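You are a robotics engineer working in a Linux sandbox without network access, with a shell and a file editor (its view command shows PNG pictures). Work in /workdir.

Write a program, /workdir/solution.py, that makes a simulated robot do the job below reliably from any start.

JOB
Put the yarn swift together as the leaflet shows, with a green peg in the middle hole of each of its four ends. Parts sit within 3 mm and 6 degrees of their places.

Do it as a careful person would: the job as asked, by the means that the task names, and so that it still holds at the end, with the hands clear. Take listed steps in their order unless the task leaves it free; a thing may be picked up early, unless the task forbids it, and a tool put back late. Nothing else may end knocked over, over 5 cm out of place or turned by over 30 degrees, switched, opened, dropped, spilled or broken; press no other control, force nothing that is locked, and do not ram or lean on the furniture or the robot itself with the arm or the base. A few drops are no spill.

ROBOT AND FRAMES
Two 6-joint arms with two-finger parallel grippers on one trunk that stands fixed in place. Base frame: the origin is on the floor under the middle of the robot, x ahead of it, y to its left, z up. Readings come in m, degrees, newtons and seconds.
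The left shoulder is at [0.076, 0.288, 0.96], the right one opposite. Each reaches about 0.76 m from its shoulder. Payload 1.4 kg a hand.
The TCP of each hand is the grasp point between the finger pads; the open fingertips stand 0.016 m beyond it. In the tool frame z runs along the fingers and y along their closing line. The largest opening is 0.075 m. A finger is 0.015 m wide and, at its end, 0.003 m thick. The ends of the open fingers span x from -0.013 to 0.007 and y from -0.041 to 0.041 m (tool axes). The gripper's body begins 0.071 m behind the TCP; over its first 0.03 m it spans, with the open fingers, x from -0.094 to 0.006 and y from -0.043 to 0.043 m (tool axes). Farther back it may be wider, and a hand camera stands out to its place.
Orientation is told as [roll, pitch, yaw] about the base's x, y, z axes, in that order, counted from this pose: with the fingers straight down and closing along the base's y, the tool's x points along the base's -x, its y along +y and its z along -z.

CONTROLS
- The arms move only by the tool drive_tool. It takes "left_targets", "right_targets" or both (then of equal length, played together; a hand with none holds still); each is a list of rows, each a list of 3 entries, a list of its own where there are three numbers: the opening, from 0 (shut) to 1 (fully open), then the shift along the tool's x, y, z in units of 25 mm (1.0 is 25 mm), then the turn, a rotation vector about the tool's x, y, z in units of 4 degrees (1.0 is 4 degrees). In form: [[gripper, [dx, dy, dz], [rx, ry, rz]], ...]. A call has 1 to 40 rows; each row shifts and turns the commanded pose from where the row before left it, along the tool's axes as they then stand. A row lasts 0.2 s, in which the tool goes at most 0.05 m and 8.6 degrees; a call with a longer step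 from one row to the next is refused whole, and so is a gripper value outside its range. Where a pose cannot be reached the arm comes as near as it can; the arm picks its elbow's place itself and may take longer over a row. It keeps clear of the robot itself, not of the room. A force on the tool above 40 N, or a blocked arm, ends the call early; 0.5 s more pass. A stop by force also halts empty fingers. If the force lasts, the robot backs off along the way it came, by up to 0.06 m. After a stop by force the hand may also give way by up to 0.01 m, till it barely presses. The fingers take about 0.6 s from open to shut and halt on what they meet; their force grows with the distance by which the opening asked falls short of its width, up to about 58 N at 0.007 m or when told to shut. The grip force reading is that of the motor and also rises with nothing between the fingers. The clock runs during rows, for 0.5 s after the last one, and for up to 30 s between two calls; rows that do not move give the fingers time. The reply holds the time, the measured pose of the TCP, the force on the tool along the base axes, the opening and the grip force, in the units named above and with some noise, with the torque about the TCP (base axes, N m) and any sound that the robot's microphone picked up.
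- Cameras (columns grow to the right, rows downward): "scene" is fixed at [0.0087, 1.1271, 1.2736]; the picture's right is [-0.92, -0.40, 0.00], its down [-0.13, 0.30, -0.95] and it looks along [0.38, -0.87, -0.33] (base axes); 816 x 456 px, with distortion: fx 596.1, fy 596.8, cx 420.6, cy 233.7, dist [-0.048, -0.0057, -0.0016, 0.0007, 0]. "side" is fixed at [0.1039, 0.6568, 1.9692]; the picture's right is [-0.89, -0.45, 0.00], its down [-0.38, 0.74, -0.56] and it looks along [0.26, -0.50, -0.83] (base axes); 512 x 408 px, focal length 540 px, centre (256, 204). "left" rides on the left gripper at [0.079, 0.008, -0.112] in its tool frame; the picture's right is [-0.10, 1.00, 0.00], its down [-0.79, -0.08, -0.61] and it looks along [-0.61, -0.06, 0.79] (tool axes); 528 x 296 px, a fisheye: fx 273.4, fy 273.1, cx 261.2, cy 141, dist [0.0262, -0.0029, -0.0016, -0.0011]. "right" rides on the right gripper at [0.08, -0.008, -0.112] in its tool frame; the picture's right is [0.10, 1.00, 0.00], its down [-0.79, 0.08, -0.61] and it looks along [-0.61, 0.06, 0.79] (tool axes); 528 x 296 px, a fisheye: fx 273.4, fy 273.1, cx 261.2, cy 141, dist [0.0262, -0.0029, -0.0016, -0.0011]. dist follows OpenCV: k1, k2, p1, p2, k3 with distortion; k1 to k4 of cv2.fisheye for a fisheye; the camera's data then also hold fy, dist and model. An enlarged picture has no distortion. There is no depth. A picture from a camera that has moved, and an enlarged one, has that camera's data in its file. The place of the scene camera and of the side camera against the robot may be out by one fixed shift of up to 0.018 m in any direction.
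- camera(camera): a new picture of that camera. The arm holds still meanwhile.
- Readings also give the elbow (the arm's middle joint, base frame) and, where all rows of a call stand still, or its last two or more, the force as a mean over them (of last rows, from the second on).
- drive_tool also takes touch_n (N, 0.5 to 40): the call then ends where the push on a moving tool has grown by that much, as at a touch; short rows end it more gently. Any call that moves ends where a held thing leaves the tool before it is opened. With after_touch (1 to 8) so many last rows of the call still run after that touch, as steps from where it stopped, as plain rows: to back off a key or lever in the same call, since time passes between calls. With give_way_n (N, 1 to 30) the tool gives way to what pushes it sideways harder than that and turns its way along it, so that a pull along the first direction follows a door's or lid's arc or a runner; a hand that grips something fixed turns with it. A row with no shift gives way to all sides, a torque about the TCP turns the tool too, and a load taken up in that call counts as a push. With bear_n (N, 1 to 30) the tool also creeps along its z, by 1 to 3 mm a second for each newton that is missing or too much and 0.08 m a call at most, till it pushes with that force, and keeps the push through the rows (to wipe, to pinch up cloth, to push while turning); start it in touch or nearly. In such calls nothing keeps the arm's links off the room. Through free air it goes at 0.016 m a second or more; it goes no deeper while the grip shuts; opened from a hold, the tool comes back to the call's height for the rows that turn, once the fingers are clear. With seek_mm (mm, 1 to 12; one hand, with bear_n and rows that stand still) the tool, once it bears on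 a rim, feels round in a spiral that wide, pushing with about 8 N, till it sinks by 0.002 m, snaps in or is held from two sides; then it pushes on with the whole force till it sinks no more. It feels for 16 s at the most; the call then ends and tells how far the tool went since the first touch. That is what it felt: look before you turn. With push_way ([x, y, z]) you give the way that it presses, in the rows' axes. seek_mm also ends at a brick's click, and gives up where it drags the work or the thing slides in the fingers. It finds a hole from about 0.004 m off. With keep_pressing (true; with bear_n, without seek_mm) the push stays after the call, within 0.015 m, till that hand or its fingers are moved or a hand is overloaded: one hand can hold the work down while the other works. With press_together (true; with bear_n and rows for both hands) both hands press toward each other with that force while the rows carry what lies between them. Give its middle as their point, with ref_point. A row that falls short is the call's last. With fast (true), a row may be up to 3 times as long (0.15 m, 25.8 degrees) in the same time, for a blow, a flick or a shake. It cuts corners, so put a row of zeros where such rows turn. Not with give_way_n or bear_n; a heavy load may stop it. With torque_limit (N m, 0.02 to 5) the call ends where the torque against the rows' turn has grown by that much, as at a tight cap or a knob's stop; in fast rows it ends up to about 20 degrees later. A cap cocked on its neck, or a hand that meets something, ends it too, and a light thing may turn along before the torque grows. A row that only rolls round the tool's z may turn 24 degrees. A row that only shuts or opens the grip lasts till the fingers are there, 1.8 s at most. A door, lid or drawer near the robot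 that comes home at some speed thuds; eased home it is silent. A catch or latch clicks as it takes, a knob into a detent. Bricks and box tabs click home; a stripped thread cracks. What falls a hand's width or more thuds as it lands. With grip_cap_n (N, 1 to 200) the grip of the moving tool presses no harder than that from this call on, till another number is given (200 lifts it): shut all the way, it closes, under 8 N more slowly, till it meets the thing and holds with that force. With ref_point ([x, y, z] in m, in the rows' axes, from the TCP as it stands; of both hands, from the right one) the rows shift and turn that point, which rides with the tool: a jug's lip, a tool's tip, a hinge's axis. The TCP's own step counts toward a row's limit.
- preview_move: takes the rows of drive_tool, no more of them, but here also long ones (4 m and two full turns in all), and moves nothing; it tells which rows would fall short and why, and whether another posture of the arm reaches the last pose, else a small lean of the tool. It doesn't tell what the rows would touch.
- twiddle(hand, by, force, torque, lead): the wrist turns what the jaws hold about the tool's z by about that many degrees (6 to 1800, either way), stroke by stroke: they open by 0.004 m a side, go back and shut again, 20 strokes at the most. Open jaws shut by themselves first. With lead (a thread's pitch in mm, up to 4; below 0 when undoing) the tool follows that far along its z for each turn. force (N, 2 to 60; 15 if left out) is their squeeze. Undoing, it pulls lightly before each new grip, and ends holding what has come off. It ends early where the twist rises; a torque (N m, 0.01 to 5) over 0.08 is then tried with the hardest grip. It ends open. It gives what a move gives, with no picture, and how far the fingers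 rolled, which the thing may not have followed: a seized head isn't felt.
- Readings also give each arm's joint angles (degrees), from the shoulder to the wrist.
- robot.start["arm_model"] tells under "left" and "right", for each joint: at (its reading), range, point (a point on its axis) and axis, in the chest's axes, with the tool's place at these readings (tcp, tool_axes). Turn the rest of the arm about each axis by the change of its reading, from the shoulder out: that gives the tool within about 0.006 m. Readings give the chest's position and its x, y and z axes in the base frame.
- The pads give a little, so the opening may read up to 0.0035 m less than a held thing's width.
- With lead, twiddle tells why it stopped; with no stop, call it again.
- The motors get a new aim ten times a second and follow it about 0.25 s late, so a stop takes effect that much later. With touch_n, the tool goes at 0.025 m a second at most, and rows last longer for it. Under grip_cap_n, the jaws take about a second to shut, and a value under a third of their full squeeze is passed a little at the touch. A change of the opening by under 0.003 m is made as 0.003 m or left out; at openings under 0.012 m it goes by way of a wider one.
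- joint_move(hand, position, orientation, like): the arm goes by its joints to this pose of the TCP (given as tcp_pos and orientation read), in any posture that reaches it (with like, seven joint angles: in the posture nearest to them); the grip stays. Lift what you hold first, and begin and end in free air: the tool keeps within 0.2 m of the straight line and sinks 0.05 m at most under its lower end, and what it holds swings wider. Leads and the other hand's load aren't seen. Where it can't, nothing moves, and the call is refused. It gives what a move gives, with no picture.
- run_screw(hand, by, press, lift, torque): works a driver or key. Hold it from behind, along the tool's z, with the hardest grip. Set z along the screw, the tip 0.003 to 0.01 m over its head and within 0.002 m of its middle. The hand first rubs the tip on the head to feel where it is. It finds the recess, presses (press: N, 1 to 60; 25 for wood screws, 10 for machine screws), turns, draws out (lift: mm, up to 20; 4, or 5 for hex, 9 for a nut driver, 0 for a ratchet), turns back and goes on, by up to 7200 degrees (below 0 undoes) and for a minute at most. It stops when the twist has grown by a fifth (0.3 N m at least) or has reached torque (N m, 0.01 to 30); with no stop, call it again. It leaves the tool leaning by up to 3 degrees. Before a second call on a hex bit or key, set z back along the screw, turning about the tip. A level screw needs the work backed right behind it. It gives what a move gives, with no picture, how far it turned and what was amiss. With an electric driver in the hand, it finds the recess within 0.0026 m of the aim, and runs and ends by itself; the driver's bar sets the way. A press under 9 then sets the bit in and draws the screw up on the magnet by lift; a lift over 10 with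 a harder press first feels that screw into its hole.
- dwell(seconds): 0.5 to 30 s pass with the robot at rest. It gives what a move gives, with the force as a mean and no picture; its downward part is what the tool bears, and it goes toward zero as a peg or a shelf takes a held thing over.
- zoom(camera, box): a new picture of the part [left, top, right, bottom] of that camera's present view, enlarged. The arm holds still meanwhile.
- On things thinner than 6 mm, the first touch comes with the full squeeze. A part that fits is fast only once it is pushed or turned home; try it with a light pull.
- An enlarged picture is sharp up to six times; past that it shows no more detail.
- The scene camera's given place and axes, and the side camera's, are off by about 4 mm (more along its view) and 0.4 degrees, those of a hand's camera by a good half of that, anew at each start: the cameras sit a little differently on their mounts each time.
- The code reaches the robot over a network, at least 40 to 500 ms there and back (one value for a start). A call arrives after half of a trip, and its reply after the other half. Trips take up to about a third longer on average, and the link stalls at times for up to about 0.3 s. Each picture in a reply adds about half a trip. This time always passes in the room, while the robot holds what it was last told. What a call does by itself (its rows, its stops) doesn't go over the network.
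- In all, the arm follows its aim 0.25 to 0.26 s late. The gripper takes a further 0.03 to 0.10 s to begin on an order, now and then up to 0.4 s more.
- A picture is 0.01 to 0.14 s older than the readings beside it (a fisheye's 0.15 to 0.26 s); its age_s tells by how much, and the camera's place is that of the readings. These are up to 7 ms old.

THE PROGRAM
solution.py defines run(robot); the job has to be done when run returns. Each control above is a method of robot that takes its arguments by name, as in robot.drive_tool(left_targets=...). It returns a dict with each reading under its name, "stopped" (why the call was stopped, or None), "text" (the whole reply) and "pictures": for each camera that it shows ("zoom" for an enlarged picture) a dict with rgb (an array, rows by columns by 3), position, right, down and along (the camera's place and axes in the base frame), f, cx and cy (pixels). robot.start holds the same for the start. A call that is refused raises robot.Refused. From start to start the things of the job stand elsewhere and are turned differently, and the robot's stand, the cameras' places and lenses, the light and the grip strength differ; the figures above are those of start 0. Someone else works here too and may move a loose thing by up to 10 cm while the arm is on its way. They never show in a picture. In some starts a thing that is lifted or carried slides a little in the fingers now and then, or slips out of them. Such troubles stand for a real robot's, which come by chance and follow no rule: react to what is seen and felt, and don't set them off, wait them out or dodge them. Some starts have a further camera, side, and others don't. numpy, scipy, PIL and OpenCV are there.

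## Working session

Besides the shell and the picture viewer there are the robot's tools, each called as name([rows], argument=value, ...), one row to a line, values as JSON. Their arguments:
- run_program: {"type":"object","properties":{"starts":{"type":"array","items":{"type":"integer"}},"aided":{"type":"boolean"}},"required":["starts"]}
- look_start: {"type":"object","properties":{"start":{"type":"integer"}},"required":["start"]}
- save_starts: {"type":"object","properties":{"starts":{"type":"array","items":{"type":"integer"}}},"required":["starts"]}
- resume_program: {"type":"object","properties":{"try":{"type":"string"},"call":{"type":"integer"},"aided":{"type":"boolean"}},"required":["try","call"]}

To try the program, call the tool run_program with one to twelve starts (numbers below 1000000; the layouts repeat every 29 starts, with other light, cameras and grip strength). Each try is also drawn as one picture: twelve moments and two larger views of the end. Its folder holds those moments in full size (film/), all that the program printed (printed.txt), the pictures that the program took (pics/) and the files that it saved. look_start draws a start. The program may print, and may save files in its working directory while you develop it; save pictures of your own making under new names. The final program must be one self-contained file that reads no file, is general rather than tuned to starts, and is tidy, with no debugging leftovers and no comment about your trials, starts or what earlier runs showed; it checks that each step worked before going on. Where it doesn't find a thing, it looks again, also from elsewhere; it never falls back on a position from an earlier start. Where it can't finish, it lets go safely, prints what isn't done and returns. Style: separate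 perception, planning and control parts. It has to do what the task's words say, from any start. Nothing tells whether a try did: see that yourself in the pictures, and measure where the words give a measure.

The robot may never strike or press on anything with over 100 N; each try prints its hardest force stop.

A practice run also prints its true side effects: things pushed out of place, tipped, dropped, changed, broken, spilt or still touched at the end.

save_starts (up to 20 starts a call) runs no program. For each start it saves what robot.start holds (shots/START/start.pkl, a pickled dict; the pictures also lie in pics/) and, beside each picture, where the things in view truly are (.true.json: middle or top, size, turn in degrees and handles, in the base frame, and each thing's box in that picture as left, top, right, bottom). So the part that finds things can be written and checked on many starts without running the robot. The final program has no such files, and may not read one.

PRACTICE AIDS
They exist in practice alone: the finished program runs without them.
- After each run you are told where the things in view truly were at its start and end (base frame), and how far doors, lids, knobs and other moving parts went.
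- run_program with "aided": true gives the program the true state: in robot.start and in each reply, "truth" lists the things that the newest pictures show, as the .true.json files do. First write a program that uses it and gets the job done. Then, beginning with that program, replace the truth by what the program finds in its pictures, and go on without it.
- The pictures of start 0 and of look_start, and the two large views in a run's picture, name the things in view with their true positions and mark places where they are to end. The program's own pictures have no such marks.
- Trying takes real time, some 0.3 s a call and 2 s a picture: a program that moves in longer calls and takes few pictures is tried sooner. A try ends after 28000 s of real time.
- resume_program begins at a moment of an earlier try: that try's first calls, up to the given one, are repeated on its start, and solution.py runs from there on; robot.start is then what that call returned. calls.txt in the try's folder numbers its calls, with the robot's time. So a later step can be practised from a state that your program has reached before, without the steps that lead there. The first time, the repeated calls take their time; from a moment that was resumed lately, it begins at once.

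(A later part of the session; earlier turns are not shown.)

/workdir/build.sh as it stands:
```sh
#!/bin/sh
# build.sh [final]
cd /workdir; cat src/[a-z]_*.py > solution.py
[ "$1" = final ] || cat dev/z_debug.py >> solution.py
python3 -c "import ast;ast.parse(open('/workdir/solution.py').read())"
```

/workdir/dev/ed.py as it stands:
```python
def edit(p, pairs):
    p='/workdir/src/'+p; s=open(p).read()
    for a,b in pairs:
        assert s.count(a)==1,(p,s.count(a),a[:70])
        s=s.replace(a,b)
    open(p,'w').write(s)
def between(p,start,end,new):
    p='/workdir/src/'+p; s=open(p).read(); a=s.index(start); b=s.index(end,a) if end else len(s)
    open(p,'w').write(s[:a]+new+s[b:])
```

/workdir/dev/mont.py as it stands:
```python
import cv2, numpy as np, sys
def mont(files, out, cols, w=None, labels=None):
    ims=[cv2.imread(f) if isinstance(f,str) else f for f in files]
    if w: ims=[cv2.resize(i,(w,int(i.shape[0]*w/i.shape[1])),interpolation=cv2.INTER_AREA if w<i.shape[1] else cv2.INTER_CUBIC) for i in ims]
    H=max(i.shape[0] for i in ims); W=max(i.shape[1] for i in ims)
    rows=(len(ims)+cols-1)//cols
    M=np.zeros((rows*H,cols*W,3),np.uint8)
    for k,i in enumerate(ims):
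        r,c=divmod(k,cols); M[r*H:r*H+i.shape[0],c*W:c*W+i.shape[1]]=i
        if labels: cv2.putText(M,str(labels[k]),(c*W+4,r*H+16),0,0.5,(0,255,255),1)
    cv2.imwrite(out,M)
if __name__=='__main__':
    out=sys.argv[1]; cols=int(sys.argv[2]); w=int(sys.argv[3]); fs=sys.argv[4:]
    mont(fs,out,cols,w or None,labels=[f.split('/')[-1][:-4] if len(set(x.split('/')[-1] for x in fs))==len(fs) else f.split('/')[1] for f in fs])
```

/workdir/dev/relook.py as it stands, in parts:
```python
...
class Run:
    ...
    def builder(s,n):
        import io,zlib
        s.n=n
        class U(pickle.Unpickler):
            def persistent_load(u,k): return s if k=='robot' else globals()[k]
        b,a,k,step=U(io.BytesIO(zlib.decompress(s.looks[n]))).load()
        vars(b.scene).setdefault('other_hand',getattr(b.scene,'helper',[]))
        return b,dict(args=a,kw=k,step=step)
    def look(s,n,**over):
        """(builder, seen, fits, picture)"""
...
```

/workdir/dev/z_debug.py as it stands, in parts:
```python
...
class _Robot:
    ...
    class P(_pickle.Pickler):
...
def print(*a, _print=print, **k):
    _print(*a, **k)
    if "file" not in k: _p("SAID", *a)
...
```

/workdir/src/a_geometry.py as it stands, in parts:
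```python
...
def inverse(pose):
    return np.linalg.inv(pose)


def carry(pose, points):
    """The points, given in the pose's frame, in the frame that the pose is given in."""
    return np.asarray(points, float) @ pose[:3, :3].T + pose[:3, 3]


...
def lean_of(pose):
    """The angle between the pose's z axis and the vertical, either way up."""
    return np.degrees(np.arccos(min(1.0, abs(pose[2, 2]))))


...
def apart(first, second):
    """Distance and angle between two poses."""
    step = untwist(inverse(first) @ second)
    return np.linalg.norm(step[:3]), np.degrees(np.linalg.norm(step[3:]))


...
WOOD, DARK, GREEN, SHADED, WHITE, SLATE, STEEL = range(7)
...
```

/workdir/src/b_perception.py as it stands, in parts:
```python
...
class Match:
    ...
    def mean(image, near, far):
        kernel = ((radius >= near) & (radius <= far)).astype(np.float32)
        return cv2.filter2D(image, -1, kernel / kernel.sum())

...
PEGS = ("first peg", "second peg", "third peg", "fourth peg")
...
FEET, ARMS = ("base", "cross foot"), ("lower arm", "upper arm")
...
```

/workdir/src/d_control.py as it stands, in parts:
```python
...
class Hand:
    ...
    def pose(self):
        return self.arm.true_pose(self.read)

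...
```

```bash
cd /workdir; sed -n 1,395p src/b_perception.py
```

```text
# ======================================================================================
# Perception
# ======================================================================================

GRIPPER_GREY = 0.25     # the fingers' brightness where the table's is 1
SURE_SUPPORT, FARTHEST_VIEW = 0.76, 0.85    # what it takes to believe in a thing at first sight
NEAR_VIEW = 0.55        # from within which a thing's place is told well
MAP_STEP = 0.002
MAP_X, MAP_Y = np.arange(0.15, 0.95, MAP_STEP), np.arange(-0.75, 0.75, MAP_STEP)


def ramp(values, zero, one):
    return np.clip((values - zero) / (one - zero), 0, 1)


def likeness(rgb, colour):
    """How much each white-balanced pixel looks like the colour class, from 0 to 1."""
    logs = np.log(np.maximum(rgb, 0) + 0.01)
    red, blue, light = logs[..., 0] - logs[..., 1], logs[..., 2] - logs[..., 1], rgb[..., 1]
    if colour == WOOD:
        return ramp(blue, -0.1, -0.25) * ramp(red, -0.1, 0.03) * ramp(red + 0.35 * blue, 0.2, 0.12) \
            * ramp(light, 0.2, 0.35)
    if colour == DARK:
        return ramp(red, 0.05, 0.18) * ramp(red + 0.35 * blue, 0.04, 0.11) * ramp(light, 0.8, 0.55)
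    if colour == GREEN:
        return ramp(red, -0.15, -0.35) * ramp(blue, -0.03, -0.15)
    if colour == SHADED:
        return np.maximum(likeness(rgb, GREEN), ramp(light, 0.34, 0.24))
    if colour == SLATE:
        return ramp(blue - red, -0.2, -0.05) * ramp(red, -0.35, -0.2) * ramp(light, 0.8, 0.6)
    grey = ramp(np.hypot(red, blue), 0.22, 0.12)
    return grey * ramp(light, 0.25, 0.5) if colour == WHITE else grey * ramp(light, 1.0, 0.5)


def likenesses(rgb, colours):
    """The likeness of each column of pixels to its own colour class."""
    like = np.zeros(rgb.shape[:2])
    for colour in set(colours):
        like[:, colours == colour] = likeness(rgb[:, colours == colour], colour)
    return like


def whiteness(rgb):
    """Like the white class, but only where it is well lit."""
    return likeness(rgb, WHITE) * ramp(rgb[..., 1], 0.55, 0.9)


def camera_pose(shot):
    axes = np.array([shot["right"], shot["down"], shot["along"]]).T
    left, _, right = np.linalg.svd(axes)
    return rigid(left @ right, shot["position"])


class Picture:
    """An enlarged, distortion-free picture of a hand camera, placed in the room."""

    def __init__(self, shot, mount, tool, doubt, opening, gains=None):
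        self.tool, self.pose, self.doubt = tool, tool @ mount, doubt
        self.focal, self.centre = shot["f"], np.array([shot["cx"], shot["cy"]]) - 0.5
        raw = cv2.GaussianBlur(shot["rgb"].astype(np.float32), (0, 0), 0.6)
        self.size = np.array(raw.shape[1::-1])
        gripper = np.zeros(raw.shape[:2], np.uint8)
        for hull in gripper_hulls(opening):
            outline = np.clip(self.project(carry(tool, hull))[0], -1e5, 1e5)
            cv2.fillConvexPoly(gripper, cv2.convexHull(outline.round().astype(np.int32)), 1)
        self.gains = self._white_balance(raw, gripper) if gains is None else gains
        self.rgb = raw * self.gains
        margin = 2 * int(0.012 * self.focal) + 1
        self.clear = 1.0 - cv2.dilate(gripper, np.ones((margin, margin), np.uint8)).astype(np.float32)

    @staticmethod
    def _white_balance(raw, gripper):
        """Gains that make the grey fingers neutral and the brightest wide grey surface 1."""
        fingers = raw[cv2.erode(gripper, np.ones((25, 25), np.uint8)) > 0]
        fingers = fingers[fingers[:, 1] <= np.percentile(fingers[:, 1], 70)]
        gains = GRIPPER_GREY / np.median(fingers, axis=0)
        seen = (raw * gains)[(gripper == 0) & (whiteness(raw * gains) > 0.5)]
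        if len(seen) > 0.1 * gripper.size:
            gains = gains / np.percentile(seen[:, 1], 70)
        return gains.astype(np.float32)

    @property
    def eye(self):
        return self.pose[:3, 3]

    def moved(self, motion):
        other = copy.copy(self)
        other.tool, other.pose = motion @ self.tool, motion @ self.pose
        return other

    def project(self, points):
        """Pixels and depths of points of the room."""
        local = (points - self.eye) @ self.pose[:3, :3]
        depth = local[..., 2]
        return local[..., :2] / np.maximum(depth, 0.005)[..., None] * self.focal + self.centre, depth

    def remoteness(self, point):
        """How far a point seems to shift over the table for each radian that the camera errs."""
        sight = self.eye - point
        return np.linalg.norm(sight) / max(unit(sight)[2], 0.4)

    def sample(self, image, pixels):
        pixels = pixels.astype(np.float32)
        return cv2.remap(image, pixels[..., 0], pixels[..., 1], cv2.INTER_LINEAR)

    def shows(self, points, border=2.0):
        pixels, depth = self.project(points)
        inside = (depth > 0.02) & np.all((pixels > border) & (pixels < self.size - 1 - border), axis=-1)
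        return inside & (self.sample(self.clear, pixels[None])[0] > 0.99)

    def from_above(self, image, height):
        """The image laid on the level plane at this height, and where the plane is in view."""
        x, y = np.meshgrid(MAP_X, MAP_Y, indexing="ij")
        pixels, depth = self.project(np.stack([x, y, np.full_like(x, height)], axis=-1))
        seen = (self.sample(self.clear, pixels) > 0.99) & (depth > 0.02)
        return self.sample(image.astype(np.float32), pixels), seen.astype(np.float32)


@dataclass
class Item:
    """A part at a pose; spread tells how far it may be from there."""
    shape: Shape
    pose: np.ndarray
    spread: np.ndarray = field(default_factory=lambda: spread(5, 3, 2, 4))
    held: bool = False
    pivot: np.ndarray = field(default_factory=lambda: np.zeros(3))  # the point that it would turn about
    support: float = 0.0    # the share of its outline that the picture bears out
    merit: float = 0.0      # edge points borne out around its middle, less those that are not
    seen: int = 0           # outline points in view
    remoteness: float = 0.0     # of the view that it was seen in
    leaning: np.ndarray = None  # the further step, in its own axes, that the picture alone asks for
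    doubt: np.ndarray = None    # the covariance of that step

    @property
    def place(self):
        return self.pose[:3, 3]

    @property
    def reach(self):
        """How far from the item's edges to look for those of the picture."""
        if self.held:
            return 1.6 * self.spread[2]
        return np.clip(1.6 * self.spread[1], 0.004, 0.03 if self.shape is BOARD else 0.014 if self.shape.boxes else 0.01)

    @property
    def found(self):
        return self.seen >= 25 and self.support >= 0.55

    def moved(self, motion):
        return replace(self, pose=motion @ self.pose)


def nearest_gap(points, things):
    return min([item.shape.distance(carry(inverse(item.pose), points)).min() for item in things], default=1.0)


def visible_edges(picture, item, scene):
    """The item's edge samples that the picture should show, with a flag for outline edges."""
    eye = carry(inverse(item.pose), picture.eye)
    edges = item.shape.outline(eye)
    sight = unit(eye - edges["point"])
    one, other = (edges["face"] * sight).sum(axis=1), (edges["other_face"] * sight).sum(axis=1)
    outline = (one * other < 0) & ~edges["hole"]
    steep = np.minimum(one, other) > np.where(edges["colour"] == SHADED, 0.08, 0.3)
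    keep = np.where(edges["hole"], one > 0.15, outline | steep)
    keep &= picture.shows(carry(item.pose, edges["point"]))
    edges, outline = edges[keep], outline[keep]
    lifted = edges["point"] + 0.0002 * (edges["face"] + edges["other_face"])
    lifted[edges["hole"]] += 0.002 * edges["face"][edges["hole"]]
    keep = np.ones(len(edges), bool)
    for body in scene:
        local = inverse(body.pose)
        keep &= ~body.shape.hides(carry(local @ item.pose, lifted), carry(local, picture.eye))
    return edges[keep], outline[keep]


def edge_frames(picture, pose, edges):
    """Each edge sample's pixel, its direction there, and the outward direction across it."""
    points, rotation = carry(pose, edges["point"]), pose[:3, :3]
    pixels = picture.project(points)[0]
    along = unit(picture.project(points + 1e-4 * edges["tangent"] @ rotation.T)[0] - pixels)
    outward = np.where(edges["hole"][:, None], edges["other_face"], edges["face"] + edges["other_face"])
    lean = picture.project(points + 1e-4 * outward @ rotation.T)[0] - pixels
    across = along[:, ::-1] * (1, -1)
    return pixels, along, across * np.where((across * lean).sum(axis=1) < 0, -1, 1)[:, None]


def slide(picture, items, scene, reach=0.024):
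    """How well the items' outlines show at best, and the motion over the table that brings them there."""
    samples = []
    for item in items:
        edges, outline = visible_edges(picture, item, scene)
        edges = edges[(outline | edges["hole"]) & (edges["colour"] == item.shape.colour)]
        samples.append((edges, carry(item.pose, edges["point"]), edge_frames(picture, item.pose, edges)[2]))
    edges, points, across = (np.concatenate(part) for part in zip(*samples))
    if len(edges) < 10:
        return 0.0, np.eye(4)
    edges, points, across = (part[::1 + len(part) // 120] for part in (edges, points, across))
    steps = np.arange(-reach, reach + 0.001, 0.002)
    shifts = np.array(list(itertools.product(steps, steps, [0.0])))
    best = (-1.0, None)
    for yaw in np.arange(-6, 6.1, 1.5) if items[0].shape.boxes else [0.0]:
        turned = swayed(items[0].place, np.radians([0, 0, 0, 0, 0, yaw]))
        pixels = picture.project(carry(turned, points) + shifts[:, None])[0]
        inner, outer = (picture.sample(picture.rgb, pixels + way * across) for way in (-2.5, 2.5))
        lighter = inner.mean(axis=2) - outer.mean(axis=2)
        contrast = np.linalg.norm(inner - outer, axis=2) / (0.15 + np.minimum(inner, outer).mean(axis=2))
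        kind = np.where(edges["hole"], lighter > 0, 1.3 - likenesses(outer, edges["colour"]))
        score = np.sqrt(np.minimum(contrast, 0.4)) * kind * likenesses(inner, edges["colour"])
        score = (score * picture.sample(picture.clear, pixels)).mean(axis=1)
        score *= 1 - 0.15 * np.linalg.norm(shifts, axis=1) / reach - 0.01 * abs(yaw)
        if score.max() > best[0]:
            best = score.max(), shift(*shifts[score.argmax()]) @ turned
    return best


@dataclass
class Match:
    """Edge samples of a part, each with the picture's edge that was found for it."""
    edges: np.ndarray
    outline: np.ndarray     # whether the sample is on the part's outline
    targets: np.ndarray     # pixels
    across: np.ndarray
    valid: np.ndarray
    likeness: np.ndarray    # of the pixels on the part's side
    contrast: np.ndarray


def match_edges(picture, pose, edges, outline, reach):
    """For each edge sample, the best fitting image edge within reach pixels across it."""
    pixels, along, across = edge_frames(picture, pose, edges)
    steps = np.arange(-reach - 2, reach + 2.01, 0.5)
    track = pixels[:, None] + steps[:, None] * across[:, None]
    colours = sum(picture.sample(picture.rgb, track + side * along[:, None]) for side in (-1, 0, 1)) / 3
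    clear = picture.sample(picture.clear, track) > 0.99
    like = likenesses(colours.swapaxes(0, 1), edges["colour"]).T
    slope = np.linalg.norm(colours[:, 2:] - colours[:, :-2], axis=2)[:, 2:-2]
    light = colours.mean(axis=2)
    inner, outer = like[:, :-8], like[:, 8:]
    darker = light[:, :-8] - light[:, 8:]
    kind = np.where(outline[:, None], 1.15 - outer, 0.3)
    kind[(outline & (edges["colour"] == SHADED))[:, None] & (outer > 0.5)] = 0.0
    kind = np.where(edges["hole"][:, None], darker > 0, kind) * (inner + 0.05)
    here = slope[:, 1:-1]
    contrast = here / (0.15 + np.minimum(light[:, :-8], light[:, 8:]))
    peak = (here >= slope[:, :-2]) & (here >= slope[:, 2:]) & (contrast > 0.035) & clear[:, 4:-4]
    score = peak * np.sqrt(contrast) * kind * np.exp(-(steps[4:-4] / reach)**2)
    best, rows = score.argmax(axis=1), np.arange(len(edges))
    before, at, after = (slope[rows, best + k] for k in range(3))
    offset = steps[best + 4] + 0.25 * (before - after) / np.minimum(before - 2 * at + after, -1e-9)
    valid = (score[rows, best] > 0) & (abs(offset) < reach + 1)
    targets = pixels + np.where(valid, offset, 0)[:, None] * across
    return Match(edges, outline, targets, across, valid, inner[rows, best], contrast[rows, best])


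def edge_equations(picture, points, match):
    """Pixel misses, and how they change as each point moves through the room."""
    (pixels, depth), targets, across = picture.project(points), match.targets, match.across
    slant = (pixels - picture.centre) / picture.focal
    gradient = np.c_[across, -(across * slant).sum(axis=1)] * (picture.focal / depth)[:, None]
    return ((pixels - targets) * across).sum(axis=1), gradient @ picture.pose[:3, :3].T


def lever(pose, points, gradient):
    return np.c_[gradient @ pose[:3, :3], np.cross(points - pose[:3, 3], gradient) @ pose[:3, :3]]


def shared_errors(match, points):
    """Ways in which many edge samples err alike, one to a column, each at its usual size in pixels.

    Blur and shadow shift whole edges, above all those on the table, and a peg's flats alter its girth.
    """
    edges = match.edges
    kinds = edges["kind"][:, None] == np.unique(edges["kind"])
    on_table = points[:, 2] < TABLE + 0.002
    girth = (edges["colour"] == GREEN) & (abs(edges["tangent"][:, 2]) > 0.9)
    return np.c_[kinds * np.where(on_table, 0.6, 0.25)[:, None], 0.25 * match.outline, girth]


def fit(picture, items, others=()):
    """Moves the camera and the items, each within its doubt, until their edges match.

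    Others only hide things. Returns the corrected picture and the moved items.
    """
    prior = block_diag(np.linalg.inv(picture.doubt), *[np.diag(item.spread**-2) for item in items])
    state = np.zeros(len(prior))

    def placed():
        sway = swayed(picture.tool[:3, 3], state[:6])
        return picture.moved(sway), [
            replace(item, pose=(sway if item.held else np.eye(4)) @ item.pose @ swayed(item.pivot, own),
                    support=0.0, seen=0)
            for item, own in zip(items, state[6:].reshape(-1, 6))]

    widest = np.array([item.reach * picture.focal / np.linalg.norm(item.place - picture.eye)
                       for item in items]).clip(3, 40)
    for radii in np.round(np.vstack([widest, np.geomspace(widest, 2, 6), np.full(len(items), 2)])):
        view, current = placed()
        matches, evidence = {}, {}
        for k, item in enumerate(current):
            edges, outline = visible_edges(view, item, current + list(others))
            if len(edges):
                matches[k] = match_edges(view, item.pose, edges, outline, radii[k])
        for _ in range(3):
            normal, pull = prior.copy(), -prior @ state
            for k, match in matches.items():
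                points = carry(current[k].pose, match.edges["point"])
                miss, gradient = edge_equations(view, points, match)
                rows = np.c_[lever(shift(*view.tool[:3, 3]), points, gradient) * (0 if items[k].held else -1),
                             lever(current[k].pose @ shift(*items[k].pivot), points, gradient)]
                scale = max(0.5, radii[k] / 4)
                weight = match.valid / (1 + (miss / scale)**2)**1.5 / (4 * scale**2)
                shared = shared_errors(match, points)
                felt = shared.T * weight
                weighted = rows.T * weight - (felt @ rows).T @ np.linalg.solve(felt @ shared + np.eye(len(felt)), felt)
                columns = np.r_[:6, 6 * k + 6:6 * k + 12]
                normal[np.ix_(columns, columns)] += weighted @ rows
                pull[columns] -= weighted @ miss
                evidence[k] = weighted[6:] @ rows[:, 6:], -weighted[6:] @ miss
            state = state + np.linalg.solve(normal, pull)
            view, current = placed()
    view.doubt = np.linalg.inv(normal)[:6, :6]
    for k, (information, pull) in evidence.items():
        current[k].doubt = np.linalg.inv(information + np.diag(spread(50, 50, 30, 30)**-2))
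        current[k].leaning = current[k].doubt @ pull
        judge(view, current[k], matches[k])
    return view, current


def judge(picture, item, match):
    """Notes how well the picture bears the item out, by its weaker kind of edges."""
    edges = match.edges
    near = match.valid & (abs(edge_equations(picture, carry(item.pose, edges["point"]), match)[0]) < 1.2)
    coloured = match.likeness > 0.25
    good = near & (coloured | (match.contrast > 0.12) | (edges["colour"] == STEEL))
    telling = match.outline | edges["hole"]
    lengthwise = abs(edges["tangent"][:, np.subtract(*item.shape.bounds()).argmin()]) > 0.9999
    shares = [good[group].mean() for group in (telling & lengthwise, telling & ~lengthwise) if group.sum() >= 8]
    item.support = (0.7 * min(shares, default=0.0) + 0.3 * max(shares, default=0.0)) \
        * ramp((good & coloured).sum() / max(good.sum(), 1), 0.05, 0.3)
    item.seen = int(telling.sum())
    item.remoteness = picture.remoteness(item.place)
    middle = abs(edges["point"][:, 0]) < 0.021
    item.merit = (good & middle).sum() - 2.0 * (telling & middle & ~good).sum()


def peaks(score, threshold, gap, count):
    """Map cells of the best scores, at least gap apart."""
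    score, found = score.copy(), []
    while len(found) < count and score.max() > threshold:
        i, j = np.unravel_index(score.argmax(), score.shape)
        found.append((i, j))
        cv2.circle(score, (int(j), int(i)), int(gap / MAP_STEP), -1.0, -1)
    return found


def spot_slabs(picture, like, length, width, height, count=4):
    """Level poses at which a rectangle of this likeness and size may lie, best first."""
    like, seen = picture.from_above(like, height)
    evidence = cv2.resize((2 * like - 1) * seen, None, fx=0.5, fy=0.5, interpolation=cv2.INTER_AREA)
    rows, columns = evidence.shape
    side = int(np.hypot(rows, columns)) + 1
    inner = [int(size / MAP_STEP / 4) * 2 + 1 for size in (length, width)]
    outer = [inner[0] + 10, inner[1] + 6]
    best, best_yaw = np.full(evidence.shape, -1, np.float32), np.zeros(evidence.shape)
    for yaw in range(-90, 90, 3):
        warp = cv2.getRotationMatrix2D((columns / 2, rows / 2), -yaw, 1)
        warp[:, 2] += (side / 2 - columns / 2, side / 2 - rows / 2)
        turned = cv2.warpAffine(evidence, warp, (side, side))
        core, whole = (cv2.boxFilter(turned, -1, tuple(size[::-1]), normalize=False) for size in (inner, outer))
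        ring = np.prod(outer) - np.prod(inner)
        score = 0.6 * core / np.prod(inner) - 0.4 * (whole - core) / ring
        score = cv2.warpAffine(score, warp, (columns, rows), flags=cv2.INTER_LINEAR | cv2.WARP_INVERSE_MAP)
        best_yaw[score > best], best = yaw, np.maximum(score, best)
    best = cv2.resize(best, None, fx=2, fy=2, interpolation=cv2.INTER_CUBIC)
    return [level(MAP_X[i], MAP_Y[j], height, best_yaw[i // 2, j // 2])
            for i, j in peaks(best, 0.35, max(0.03, width), count)]


def spot_discs(picture, height, count=4):
    """Level poses at which a white ring with a dark hole may lie, best first."""
    light, seen = picture.from_above(np.log(picture.rgb[..., 1] + 0.05), height)
    white = picture.from_above(whiteness(picture.rgb), height)[0]
    radius = np.hypot(*np.mgrid[-18:19, -18:19]) * MAP_STEP

    def mean(image, near, far):
        kernel = ((radius >= near) & (radius <= far)).astype(np.float32)
        return cv2.filter2D(image, -1, kernel / kernel.sum())

    face = mean(light, 0.009, 0.019)
    blotchy = np.sqrt(np.maximum(mean(light**2, 0.009, 0.019) - face**2, 0))
    score = np.minimum(face - mean(light, 0, 0.003), 0.5) + np.minimum(face - mean(light, 0.027, 0.034), 0.3)
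    score = (score - 3 * blotchy) * (mean(white * seen, 0.009, 0.019) > 0.8) * seen
    return [level(MAP_X[i], MAP_Y[j], height) for i, j in peaks(score, 0.12, 0.03, count)]
```

View /workdir/dev/m1.png

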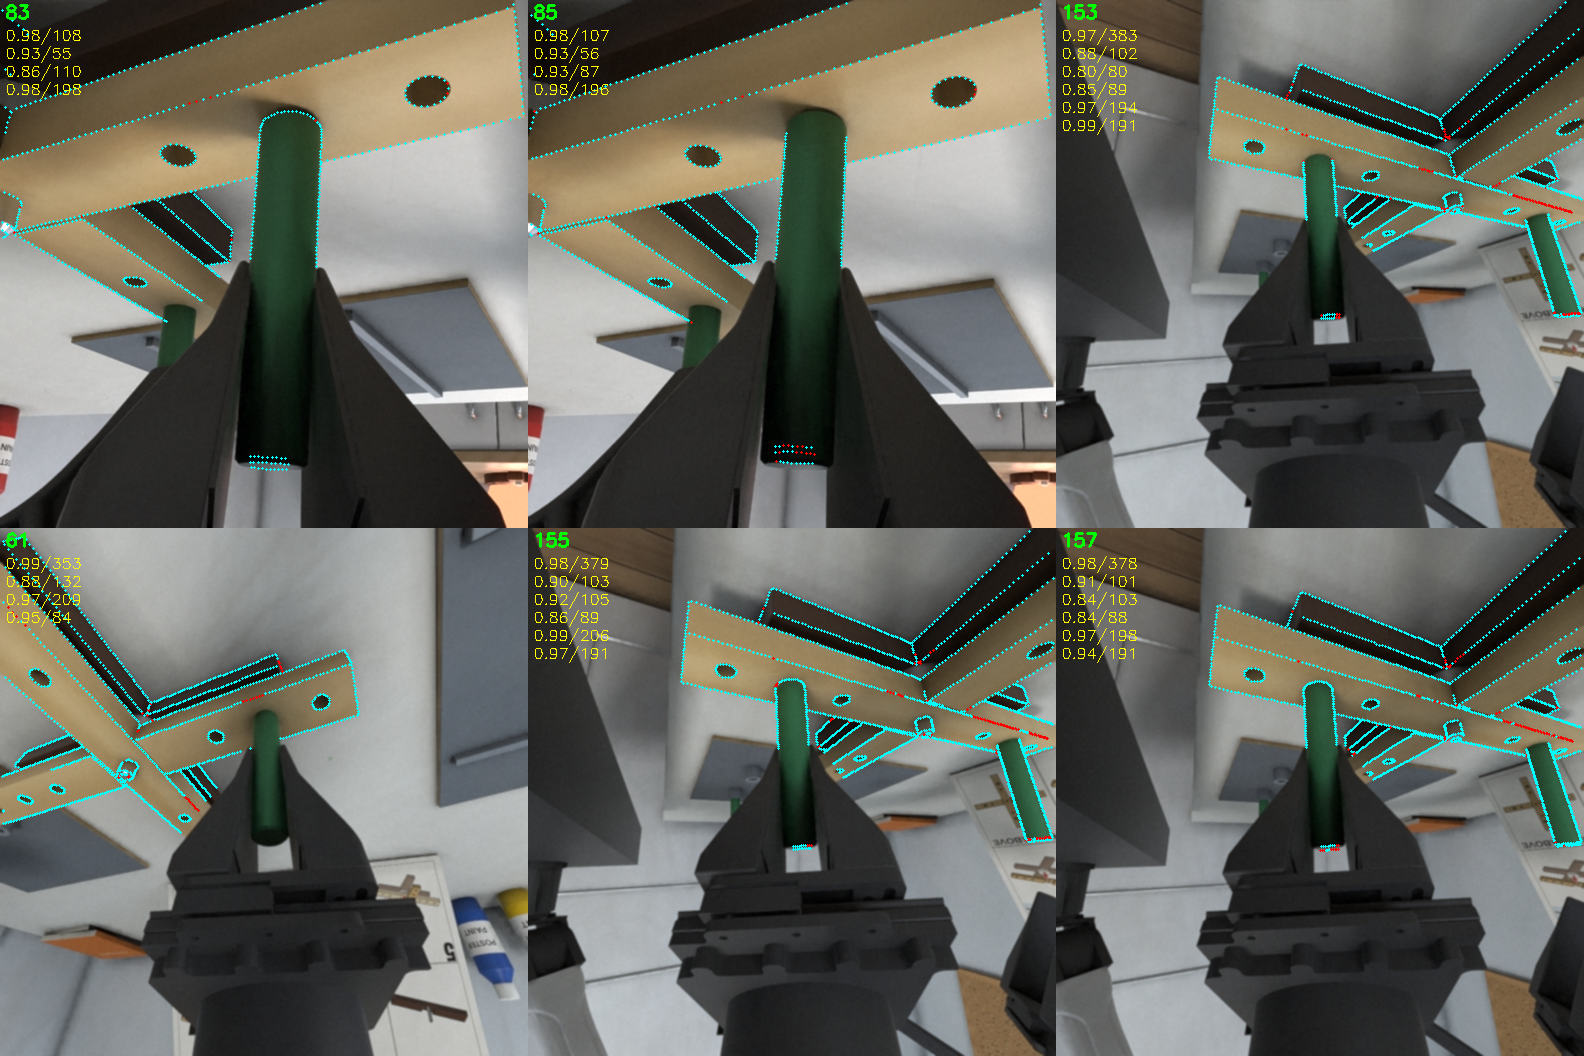

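```bash
cd /workdir; sed -n 620,810p src/b_perception.py
```

```text
        scene = self.scene
        for arm in self.arms:
            arm.errors += change[self.slots[arm.side]]
        swift = motion("base", scene.swift[:3, 3]) if scene.built else None
        for things in (scene.things, guesses):
            for name, item in things.items():
                things[name] = item.moved(swift if name in scene.built else motion(name, item.place))
        if scene.built:
            scene.swift = swift @ scene.swift


class Sighting:
    """What one picture shows: the items found in it, and its camera as corrected by them."""

    def __init__(self, picture, scene):
        self.picture, self.scene, self.items = picture, scene, {}

    def _cover(self, names):
        things = {**self.scene.things, **self.items}
        return [item for name, item in things.items() if name not in names and item.shape is not BOARD] + self.scene.other_hand

    def _accept(self, picture, items):
        motion = picture.pose @ inverse(self.picture.pose)
        self.items = {**{name: item.moved(motion) for name, item in self.items.items()}, **items}
        self.picture = picture

    def in_view(self, item):
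        return self.picture.shows(carry(item.pose, item.shape.edges["point"])).mean()

    def recognise(self, guesses, unsure=()):
        """Confirms the guesses; if they fit poorly, tries whether the camera is lower or higher than told."""
        resting = [name for name, item in guesses.items()
                   if not item.held and name not in unsure and self.in_view(item) > 0.5]
        best, most = None, -np.inf
        for lift in (0.0, -0.006, 0.006):
            trial, motion = copy.copy(self), shift(z=lift)
            trial.picture = self.picture.moved(motion)
            trial.confirm({name: item.moved(motion) if item.held else item for name, item in guesses.items()}, unsure)
            found = [trial.items[name] for name in resting if name in trial.items]
            evidence = sum(item.seen * (item.support - 0.5) for item in found)
            if evidence > 1.15 * most + 10:
                best, most = trial, evidence
                if not resting or evidence > 0.38 * sum(item.seen for item in found):
                    break
        self.picture, self.items = best.picture, best.items

    def confirm(self, guesses, unsure=()):
        """Fits the guesses together and keeps those that the picture bears out."""
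        guesses = {name: item for name, item in guesses.items() if self.in_view(item) > 0.1}
        swift = [name for name in self.scene.built if name in guesses]
        loose = [[name] for name, item in guesses.items()
                 if name not in swift and not item.held and item.shape is not BOARD]
        guesses.update({name: self._better_hold(name, item) for name, item in guesses.items() if item.held})
        for group in [swift] * bool(swift) + loose:
            others = self._cover(guesses) + [item for name, item in guesses.items() if name not in group]
            guesses.update(zip(group, self._better_start([guesses[name] for name in group], others)))
        for name in set(unsure) & set(guesses):
            guess, others = guesses[name], self._cover(guesses) + [guesses[other] for other in guesses if other != name]
            wide = replace(guess, spread=guess.spread * (3, 3, 2, 2, 2, 2))
            starts = [wide.moved(shift(z=height)) for height in (0.0, 0.006, 0.012)]
            guesses[name] = self._best_of(guess, starts, others)
        while guesses:
            picture, items = fit(self.picture, list(guesses.values()), self._cover(guesses))
            found = {name: item for name, item in zip(guesses, items) if item.found}
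            if len(found) == len(guesses):
                return self._accept(picture, found)
            guesses = {name: guesses[name] for name in found}

    def _better_start(self, guesses, others):
        """The guesses as they are, or shifted over the table together if that fits better."""
        motion = slide(self.picture, guesses, guesses + others)[1]
        slid = [guess.moved(motion) for guess in guesses]
        distance, angle = apart(guesses[0].pose, slid[0].pose)
        if distance < 0.003 and angle < 1:
            return guesses

        def borne_out(start):
            items = fit(self.picture, start, others)[1]
            return sum(item.support * item.seen for item in items) / (10 + sum(item.seen for item in items))

        return max(guesses, slid, key=borne_out)

    def _better_hold(self, name, guess):
        """The guess at a held part, allowing for it to have pivoted, slid or been centred between the fingers."""
        tool, others = self.picture.tool, self._cover([name])
        loose = replace(guess, spread=guess.spread * (2, 2, 4, 2, 2, 2))
        starts = [loose.moved(shift(z=-sink) @ tool @ turn("y", pivot) @ inverse(tool))
                  for pivot in (0, 4, -4, 8, -8, 13, -13, 19, -19, 26, -26) for sink in (0.0, 0.006, 0.012)]
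        starts[1:1] = [loose.moved(shift(*aside * tool[:3, 1])) for aside in (0.0025, -0.0025, 0.005, -0.005)]
        return self._best_of(guess, starts, others)

    def _best_of(self, guess, starts, others):
        """The guess, at the pose of the first fit that is well borne out, or else of the best nearby."""
        def worth(item):
            distance, angle = apart(guess.pose, item.pose)
            return item.found * (item.support - 5 * distance - 0.003 * angle) * np.sqrt(item.seen)

        best = guess
        for count, start in enumerate([guess, *starts]):
            best = max(best, fit(self.picture, [start], others)[1][0], key=worth)
            if best.support > max(0.78, 0.94 - 0.08 * count):
                break
        return replace(guess, pose=best.pose)

    def find_swift(self):
        """Puts the scene's swift where the picture shows it, however it was shifted or its arms spun."""
        scene = self.scene
        stand, rotor = ([name for name in scene.built if (name in STAND) == low] for low in (True, False))

        def best_motion(names, centres, widest, reach):
            items, pivot = [scene.expected(name) for name in names], scene.swift[:3, 3]
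            trials = []
            for centre, yaw in itertools.product(centres, np.arange(-widest, widest + 1, 12)):
                jump = swayed(pivot, (*centre[:2] - pivot[:2], 0, 0, 0, np.radians(yaw)))
                moved = [item.moved(jump) for item in items]
                score, motion = slide(self.picture, moved, moved + self._cover(names), reach)
                trials.append((score * (1 - abs(yaw) / 900), motion @ jump))
            return max(trials, key=lambda trial: trial[0])[1]

        top = scene.things[(rotor or stand)[0]]
        likely = spot_slabs(self.picture, likeness(self.picture.rgb, top.shape.colour),
                            2 * top.shape.bounds()[1][0], BAR_WIDTH, top.place[2] + BAR_HEIGHT / 2)
        centres = [pose[:3, 3] for pose in [scene.swift, *likely]
                   if np.linalg.norm((pose - scene.swift)[:2, 3]) < 0.16
                   and all(np.linalg.norm(pose[:2, 3] - item.place[:2]) > 0.03 for item in self._cover(scene.built)
                           if not item.held)]
        scene.swift = best_motion(rotor or stand, centres, 180 if set(rotor) & set(PEGS) else 84, 0.012) @ scene.swift
        scene.arrange(scene.built)
        if rotor:
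            scene.swift, scene.spin = scene.swift @ turn("z", scene.spin), 0.0
            yaw = yaw_of(best_motion(stand, [scene.swift[:3, 3]], 84, 0.002))
            scene.swift, scene.spin = scene.swift @ turn("z", yaw), -yaw
            scene.arrange(scene.built)

    def is_twin(self, name, item):
        """Whether the middle of this bar looks more like that of its look-alike."""
        if item.shape not in TWINS:
            return False
        twin = Item(TWINS[item.shape], item.pose, spread(1, 1, 0.3, 0.3))
        own = replace(twin, shape=item.shape)
        merits = [fit(self.picture, [guess], self._cover([name]))[1][0].merit for guess in (own, twin)]
        return merits[1] >= merits[0]

    def in_line(self, first, second):
        """Whether one of two things hides the other's middle."""
        return any(front.shape.hides(carry(inverse(front.pose) @ back.pose, [np.mean(back.shape.bounds(), axis=0)]),
                                     carry(inverse(front.pose), self.picture.eye))[0]
                   for front, back in ((first, second), (second, first)))

    def _tilts(self):
        """The picture with its camera as told and, while that is in much doubt, tilted either way."""
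        sizes, axes = np.linalg.eigh(self.picture.doubt[3:5, 3:5])
        step = np.r_[0, 0, 0, np.sqrt(sizes[-1]) * axes[:, -1], 0]
        counts = (0, 1, -1, 2, -2) if sizes[-1] > np.radians(2)**2 else (0,)
        return [self.picture.moved(swayed(self.picture.tool[:3, 3], count * step)) for count in counts]

    def discover(self, name):
        """Searches the whole picture for a thing; returns whether it is there."""
        shape = SHAPES[name]
        best = (SURE_SUPPORT - 0.1 * (shape is DISC), None)     # the disc is as light as the table
        taken = [item for other, item in {**self.scene.things, **self.items}.items()
                 if other != name and item.shape.colour == shape.colour]
        gap = 0.15 if shape is BOARD else 0.025 if shape.boxes else 0.05
        for picture in self._tilts():
            for guess in spot(picture, shape) + (spot(picture, PEG) if name in self.scene.lost and name in PEGS else []):
                trial = copy.copy(self)
                trial._accept(picture, {})
                if picture.remoteness(guess.place) > FARTHEST_VIEW or trial.in_view(guess) < 0.4 \
                        or any(np.linalg.norm(guess.place[:2] - other.place[:2]) < gap for other in taken):
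                    continue
                trial.confirm({name: guess})
                item = trial.items.get(name)
                if trial.picture is not picture and item.support > best[0] and trial._plainly_shows(name, taken):
                    best = item.support, trial
            if best[0] > 0.92:
                break
        if best[1]:
            self.picture, self.items = best[1].picture, best[1].items
        return bool(best[1])

    def _plainly_shows(self, name, alike):
        """Whether enough of a thing is in view to tell it from its look-alikes."""
        item = self.items[name]
        return self.in_view(item) > (0.5 if item.shape is BOARD else 0.7) and self.picture.shows(item.place[None])[0] \
            and not any(self.in_line(item, other) for other in alike) and not self.is_twin(name, item)
```

```bash
cd /workdir; cat dev/common.py | head -20; cat > dev/t76.py <<'E'
"""t76.py RUN... : replays looks with a held peg low in its hole; how often it is found, and how far the in-hand pose jumps"""
from relook import *
from multiprocessing import Pool
def one(f):
    try: R=Run(f)
    except Exception: return []
    out=[]
    for n in sorted(k for k in R.looks if k>0 and k in R.files):
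        b,L=R.builder(n)
        if not b.load or b.load.name not in PEGS or b.scene.swift is None: continue
        p=b.hand.pose@b.load.pose
        if not (0.78<p[2,3]<0.792 and np.hypot(*(p-b.scene.swift)[:2,3])<0.12): continue
        before=b.load.pose.copy()
        b,seen,fits,q=R.look(n)
        it=b.scene.things[b.load.name]
        host=min(ARMS,key=lambda a:abs(carry(inverse(b.scene.things[a].pose),it.place)[1]))
        loc=carry(inverse(b.scene.things[host].pose)@it.pose,[(0,0,0)])[0]
        out.append((f[-11:],n,b.load.name in seen,it.support,apart(before,b.load.pose)[1],1000*np.hypot(abs(loc[0])-0.105,loc[1]),1000*loc[2]-9,lean_of(b.load.plan.grip.tool),len(fits)))
    return out
fs=sorted(sum([glob.glob(f'/workdir/runs/{a}_start*') for a in sys.argv[1:]],[]))
with Pool(2) as P: res=sum(P.map(one,fs),[])
A=np.array([r[2:] for r in res],float)
print(len(A),'unseen',int((A[:,0]==0).sum()),'sup<.8',int((A[:,1]<0.8).sum()),'jump>1.5',int((A[:,2]>1.5).sum()),'off>1.5',int((A[:,3]>1.5).sum()),'off>2.5',int((A[:,3]>2.5).sum()),'h<-1',int((A[:,4]<-1).sum()),'fits',A[:,6].mean())
for r in res:
    if not r[2] or r[5]>2: print('%s %d seen%d sup%.2f jump%.1f off%.1f h%.1f tilt%.0f'%r[:8])
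E
./build.sh; cd dev; time python3 t76.py 053 '050_start10[0-4]*/../050' 2>&1 | tail -3; ls -d ../runs/050_start10*
```

```text
import sys, pickle, time, glob, os
sys.path.insert(0,'/workdir/dev')
from mont import mont
for _f in sorted(glob.glob('/workdir/src/[a-z]_*.py')):
    exec(compile(open(_f).read(), _f, 'exec'))
np.set_printoptions(precision=2, suppress=True, linewidth=170)
def rpose(r,h): return rigid(Rotation.from_euler('xyz', r[h+'_orientation'], degrees=True).as_matrix() @ FINGERS_DOWN, r[h+'_tcp_pos'])
def overlay(pic, items, others=(), S=1.5, gain=170):
    im=cv2.resize(np.clip(pic.rgb[...,::-1]*gain,0,255).astype(np.uint8),None,fx=S,fy=S,interpolation=cv2.INTER_CUBIC)
    for k,it in enumerate(items):
        e,o=visible_edges(pic,it,list(items)+list(others))
        if not len(e): continue
        f=match_edges(pic,it.pose,e,o,2.0); P=carry(it.pose,e['point']); miss=edge_equations(pic,P,f)[0]
        for u,g in zip(pic.project(P)[0],f.valid&(abs(miss)<1.2)):
            cv2.circle(im,tuple(((u+0.5)*S-0.5).round().astype(int)),1,(255,255,0) if g else (0,0,255),-1)
        cv2.putText(im,'%.2f/%d'%(it.support,it.seen),(5,40+18*k),0,0.5,(0,255,255),1)
    return im
53_start103 85 seen1 sup0.93 jump3.4 off2.9 h0.1 tilt35
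53_start103 153 seen1 sup0.80 jump3.0 off3.3 h-0.8 tilt35
53_start103 155 seen1 sup0.92 jump0.5 off3.3 h3.2 tilt35
../runs/050_start100
../runs/050_start101
../runs/050_start102
../runs/050_start103
../runs/050_start104
real	4m6.975s
user	8m6.190s
sys	0m0.677s
```

```bash
cd /workdir/dev; time python3 t76.py 053 050 > t76_old.txt; head -1 t76_old.txt; grep -v start87 t76_old.txt | tail -n +2 | head -40; cd ..; python3 - <<'E'
import sys; sys.path.insert(0,'dev')
from ed import *
edit('b_perception.py',[
('''    lifted[edges["hole"]] += 0.002 * edges["face"][edges["hole"]]
''','''    lifted[edges["hole"]] += 0.002 * edges["face"][edges["hole"]]
    lifted[(edges["colour"] == GREEN) & (lifted[:, 2] < 0.006), 2] = 0.006     # a peg's shoulder never sinks into its seat
'''),
])
E
cd dev; python3 t76.py 053 050 > t76_new.txt; head -1 t76_new.txt; grep -v start87 t76_new.txt | tail -n +2 | head -40
```

```text
177 unseen 4 sup<.8 19 jump>1.5 7 off>1.5 11 off>2.5 7 h<-1 4 fits 7.971751412429379
50_start100 284 seen1 sup0.99 jump3.0 off2.9 h-0.5 tilt35
050_start65 255 seen0 sup0.00 jump0.0 off1.0 h-1.8 tilt20
050_start92 455 seen1 sup0.81 jump0.1 off3.9 h1.5 tilt20
050_start92 458 seen1 sup0.83 jump0.2 off10.5 h0.2 tilt20
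050_start96 293 seen0 sup0.00 jump0.0 off0.2 h0.6 tilt35
050_start97 287 seen1 sup0.96 jump0.0 off6.5 h1.5 tilt28
050_start98 432 seen0 sup0.00 jump0.0 off0.7 h0.4 tilt20
53_start103 61 seen0 sup0.00 jump0.0 off1.3 h-2.0 tilt10
53_start103 85 seen1 sup0.93 jump3.4 off2.9 h0.1 tilt35
53_start103 153 seen1 sup0.80 jump3.0 off3.3 h-0.8 tilt35
53_start103 155 seen1 sup0.92 jump0.5 off3.3 h3.2 tilt35
177 unseen 0 sup<.8 11 jump>1.5 8 off>1.5 6 off>2.5 4 h<-1 2 fits 6.72316384180791
050_start92 455 seen1 sup0.81 jump0.1 off3.9 h1.5 tilt20
050_start92 458 seen1 sup0.86 jump0.2 off10.6 h0.2 tilt20
050_start97 287 seen1 sup0.96 jump0.0 off6.5 h1.5 tilt28
53_start103 155 seen1 sup0.92 jump0.5 off3.3 h3.2 tilt35
real	0m57.938s
user	1m44.898s
sys	0m0.275s
```

```bash
cd /workdir; grep -n "shoulder never sinks" src/b_perception.py; grep -n -B6 -A8 "#287 " runs/050_start97/trace.txt | cut -c1-160; cd dev; python3 relook.py s97 285 287
```

```text
170:    lifted[(edges["colour"] == GREEN) & (lifted[:, 2] < 0.006), 2] = 0.006     # a peg's shoulder never sinks into its seat
278-  #281 r ba88 p297 ft99 lo99 up96 W[3 -1] h8.4 m[-0.1 -0.4] l0.4 t0.0 above9.2
279-     nudge err[0.1 0.8 0.4] lag[1.3 -0.3 1.1] F[-1 1 1] w14.6
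280-  #283 r ba88 p299 ft93 lo94 up95 W[3 -1] h5.7 m[-0.1 -0.4] l0.4 t0.0 above6.5
281-     nudge err[0.5 0.2 1.0] lag[1.6 -1.1 0.8] F[0 1 1] w14.6
282-  #285 r ba81 p298 ft88 lo99 up95 W[3 -1] h3.5 m[-0.2 -0.3] l0.4 t0.0 above4.3
283-     nudge err[-0.0 0.5 -0.5] lag[1.3 -1.5 -0.2] F[0 -1 0] w14.4
284:  #287 r p296 ft99 lo67 W[9 2] h1.5 m[-4.0 5.1] l0.2 t0.0 above1.5 spin1.7
285-  #288 r ba83 p299 ft77 lo95 up99 W[2 -0] h0.2 m[0.1 -0.3] l0.7 t0.0 above0.9
286-   > let_go
287-     jaw 40 -> 39.6
288-  #291 l ba74 p472 ft99 lo97 up99 W[3 -1] h-0.1 m[0.1 -0.1] l0.6 t0.0 above-0.2
289-   > let_go
290-     jaw 40 -> 39.6
291-  #295 r ba73 p198 p299 p497 lo96 up95 W[2 -1] h-0.9 m[0.4 -0.2] l0.2 t0.0
292-STEP third peg #295 seat [0.338 -0.170 0.788] yaw 83 errors [-0.4 -0.1 0.3 1.0 3.4 1.1][6 -5 1] [0.5 -0.0 -0.1 -1.6 -1.2 2.8][-3 2 -1]
285 ['base', 'cross foot', 'lower arm', 'second peg', 'upper arm'] 14 0.94/114 | 0.95/114 | 0.40/47 0.00/33 0.00/1 0.66/102 0.07/207 | 0.46/42 0.94/39 0.00/1 0.70/97 0.29/217 | 0.46/42 0.98/106 0.00/1 0.94/39 0.70/97 0.29/217 | 0.96/112 0.97/34 0.68/100
287 ['cross foot', 'lower arm', 'second peg'] 13 0.78/45 0.98/106 0.83/92 0.61/198 | 0.98/106 | 0.31/45 0.00/37 0.00/0 0.67/98 0.10/216 | 0.45/40 0.95/43 0.00/1 0.70/95 0.34/224 | 0.45/40 0.96/106 0.00/1 0.95/43 0.70/95 0.33/223 | 0.96/106 1.00/40 0.67/99
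```

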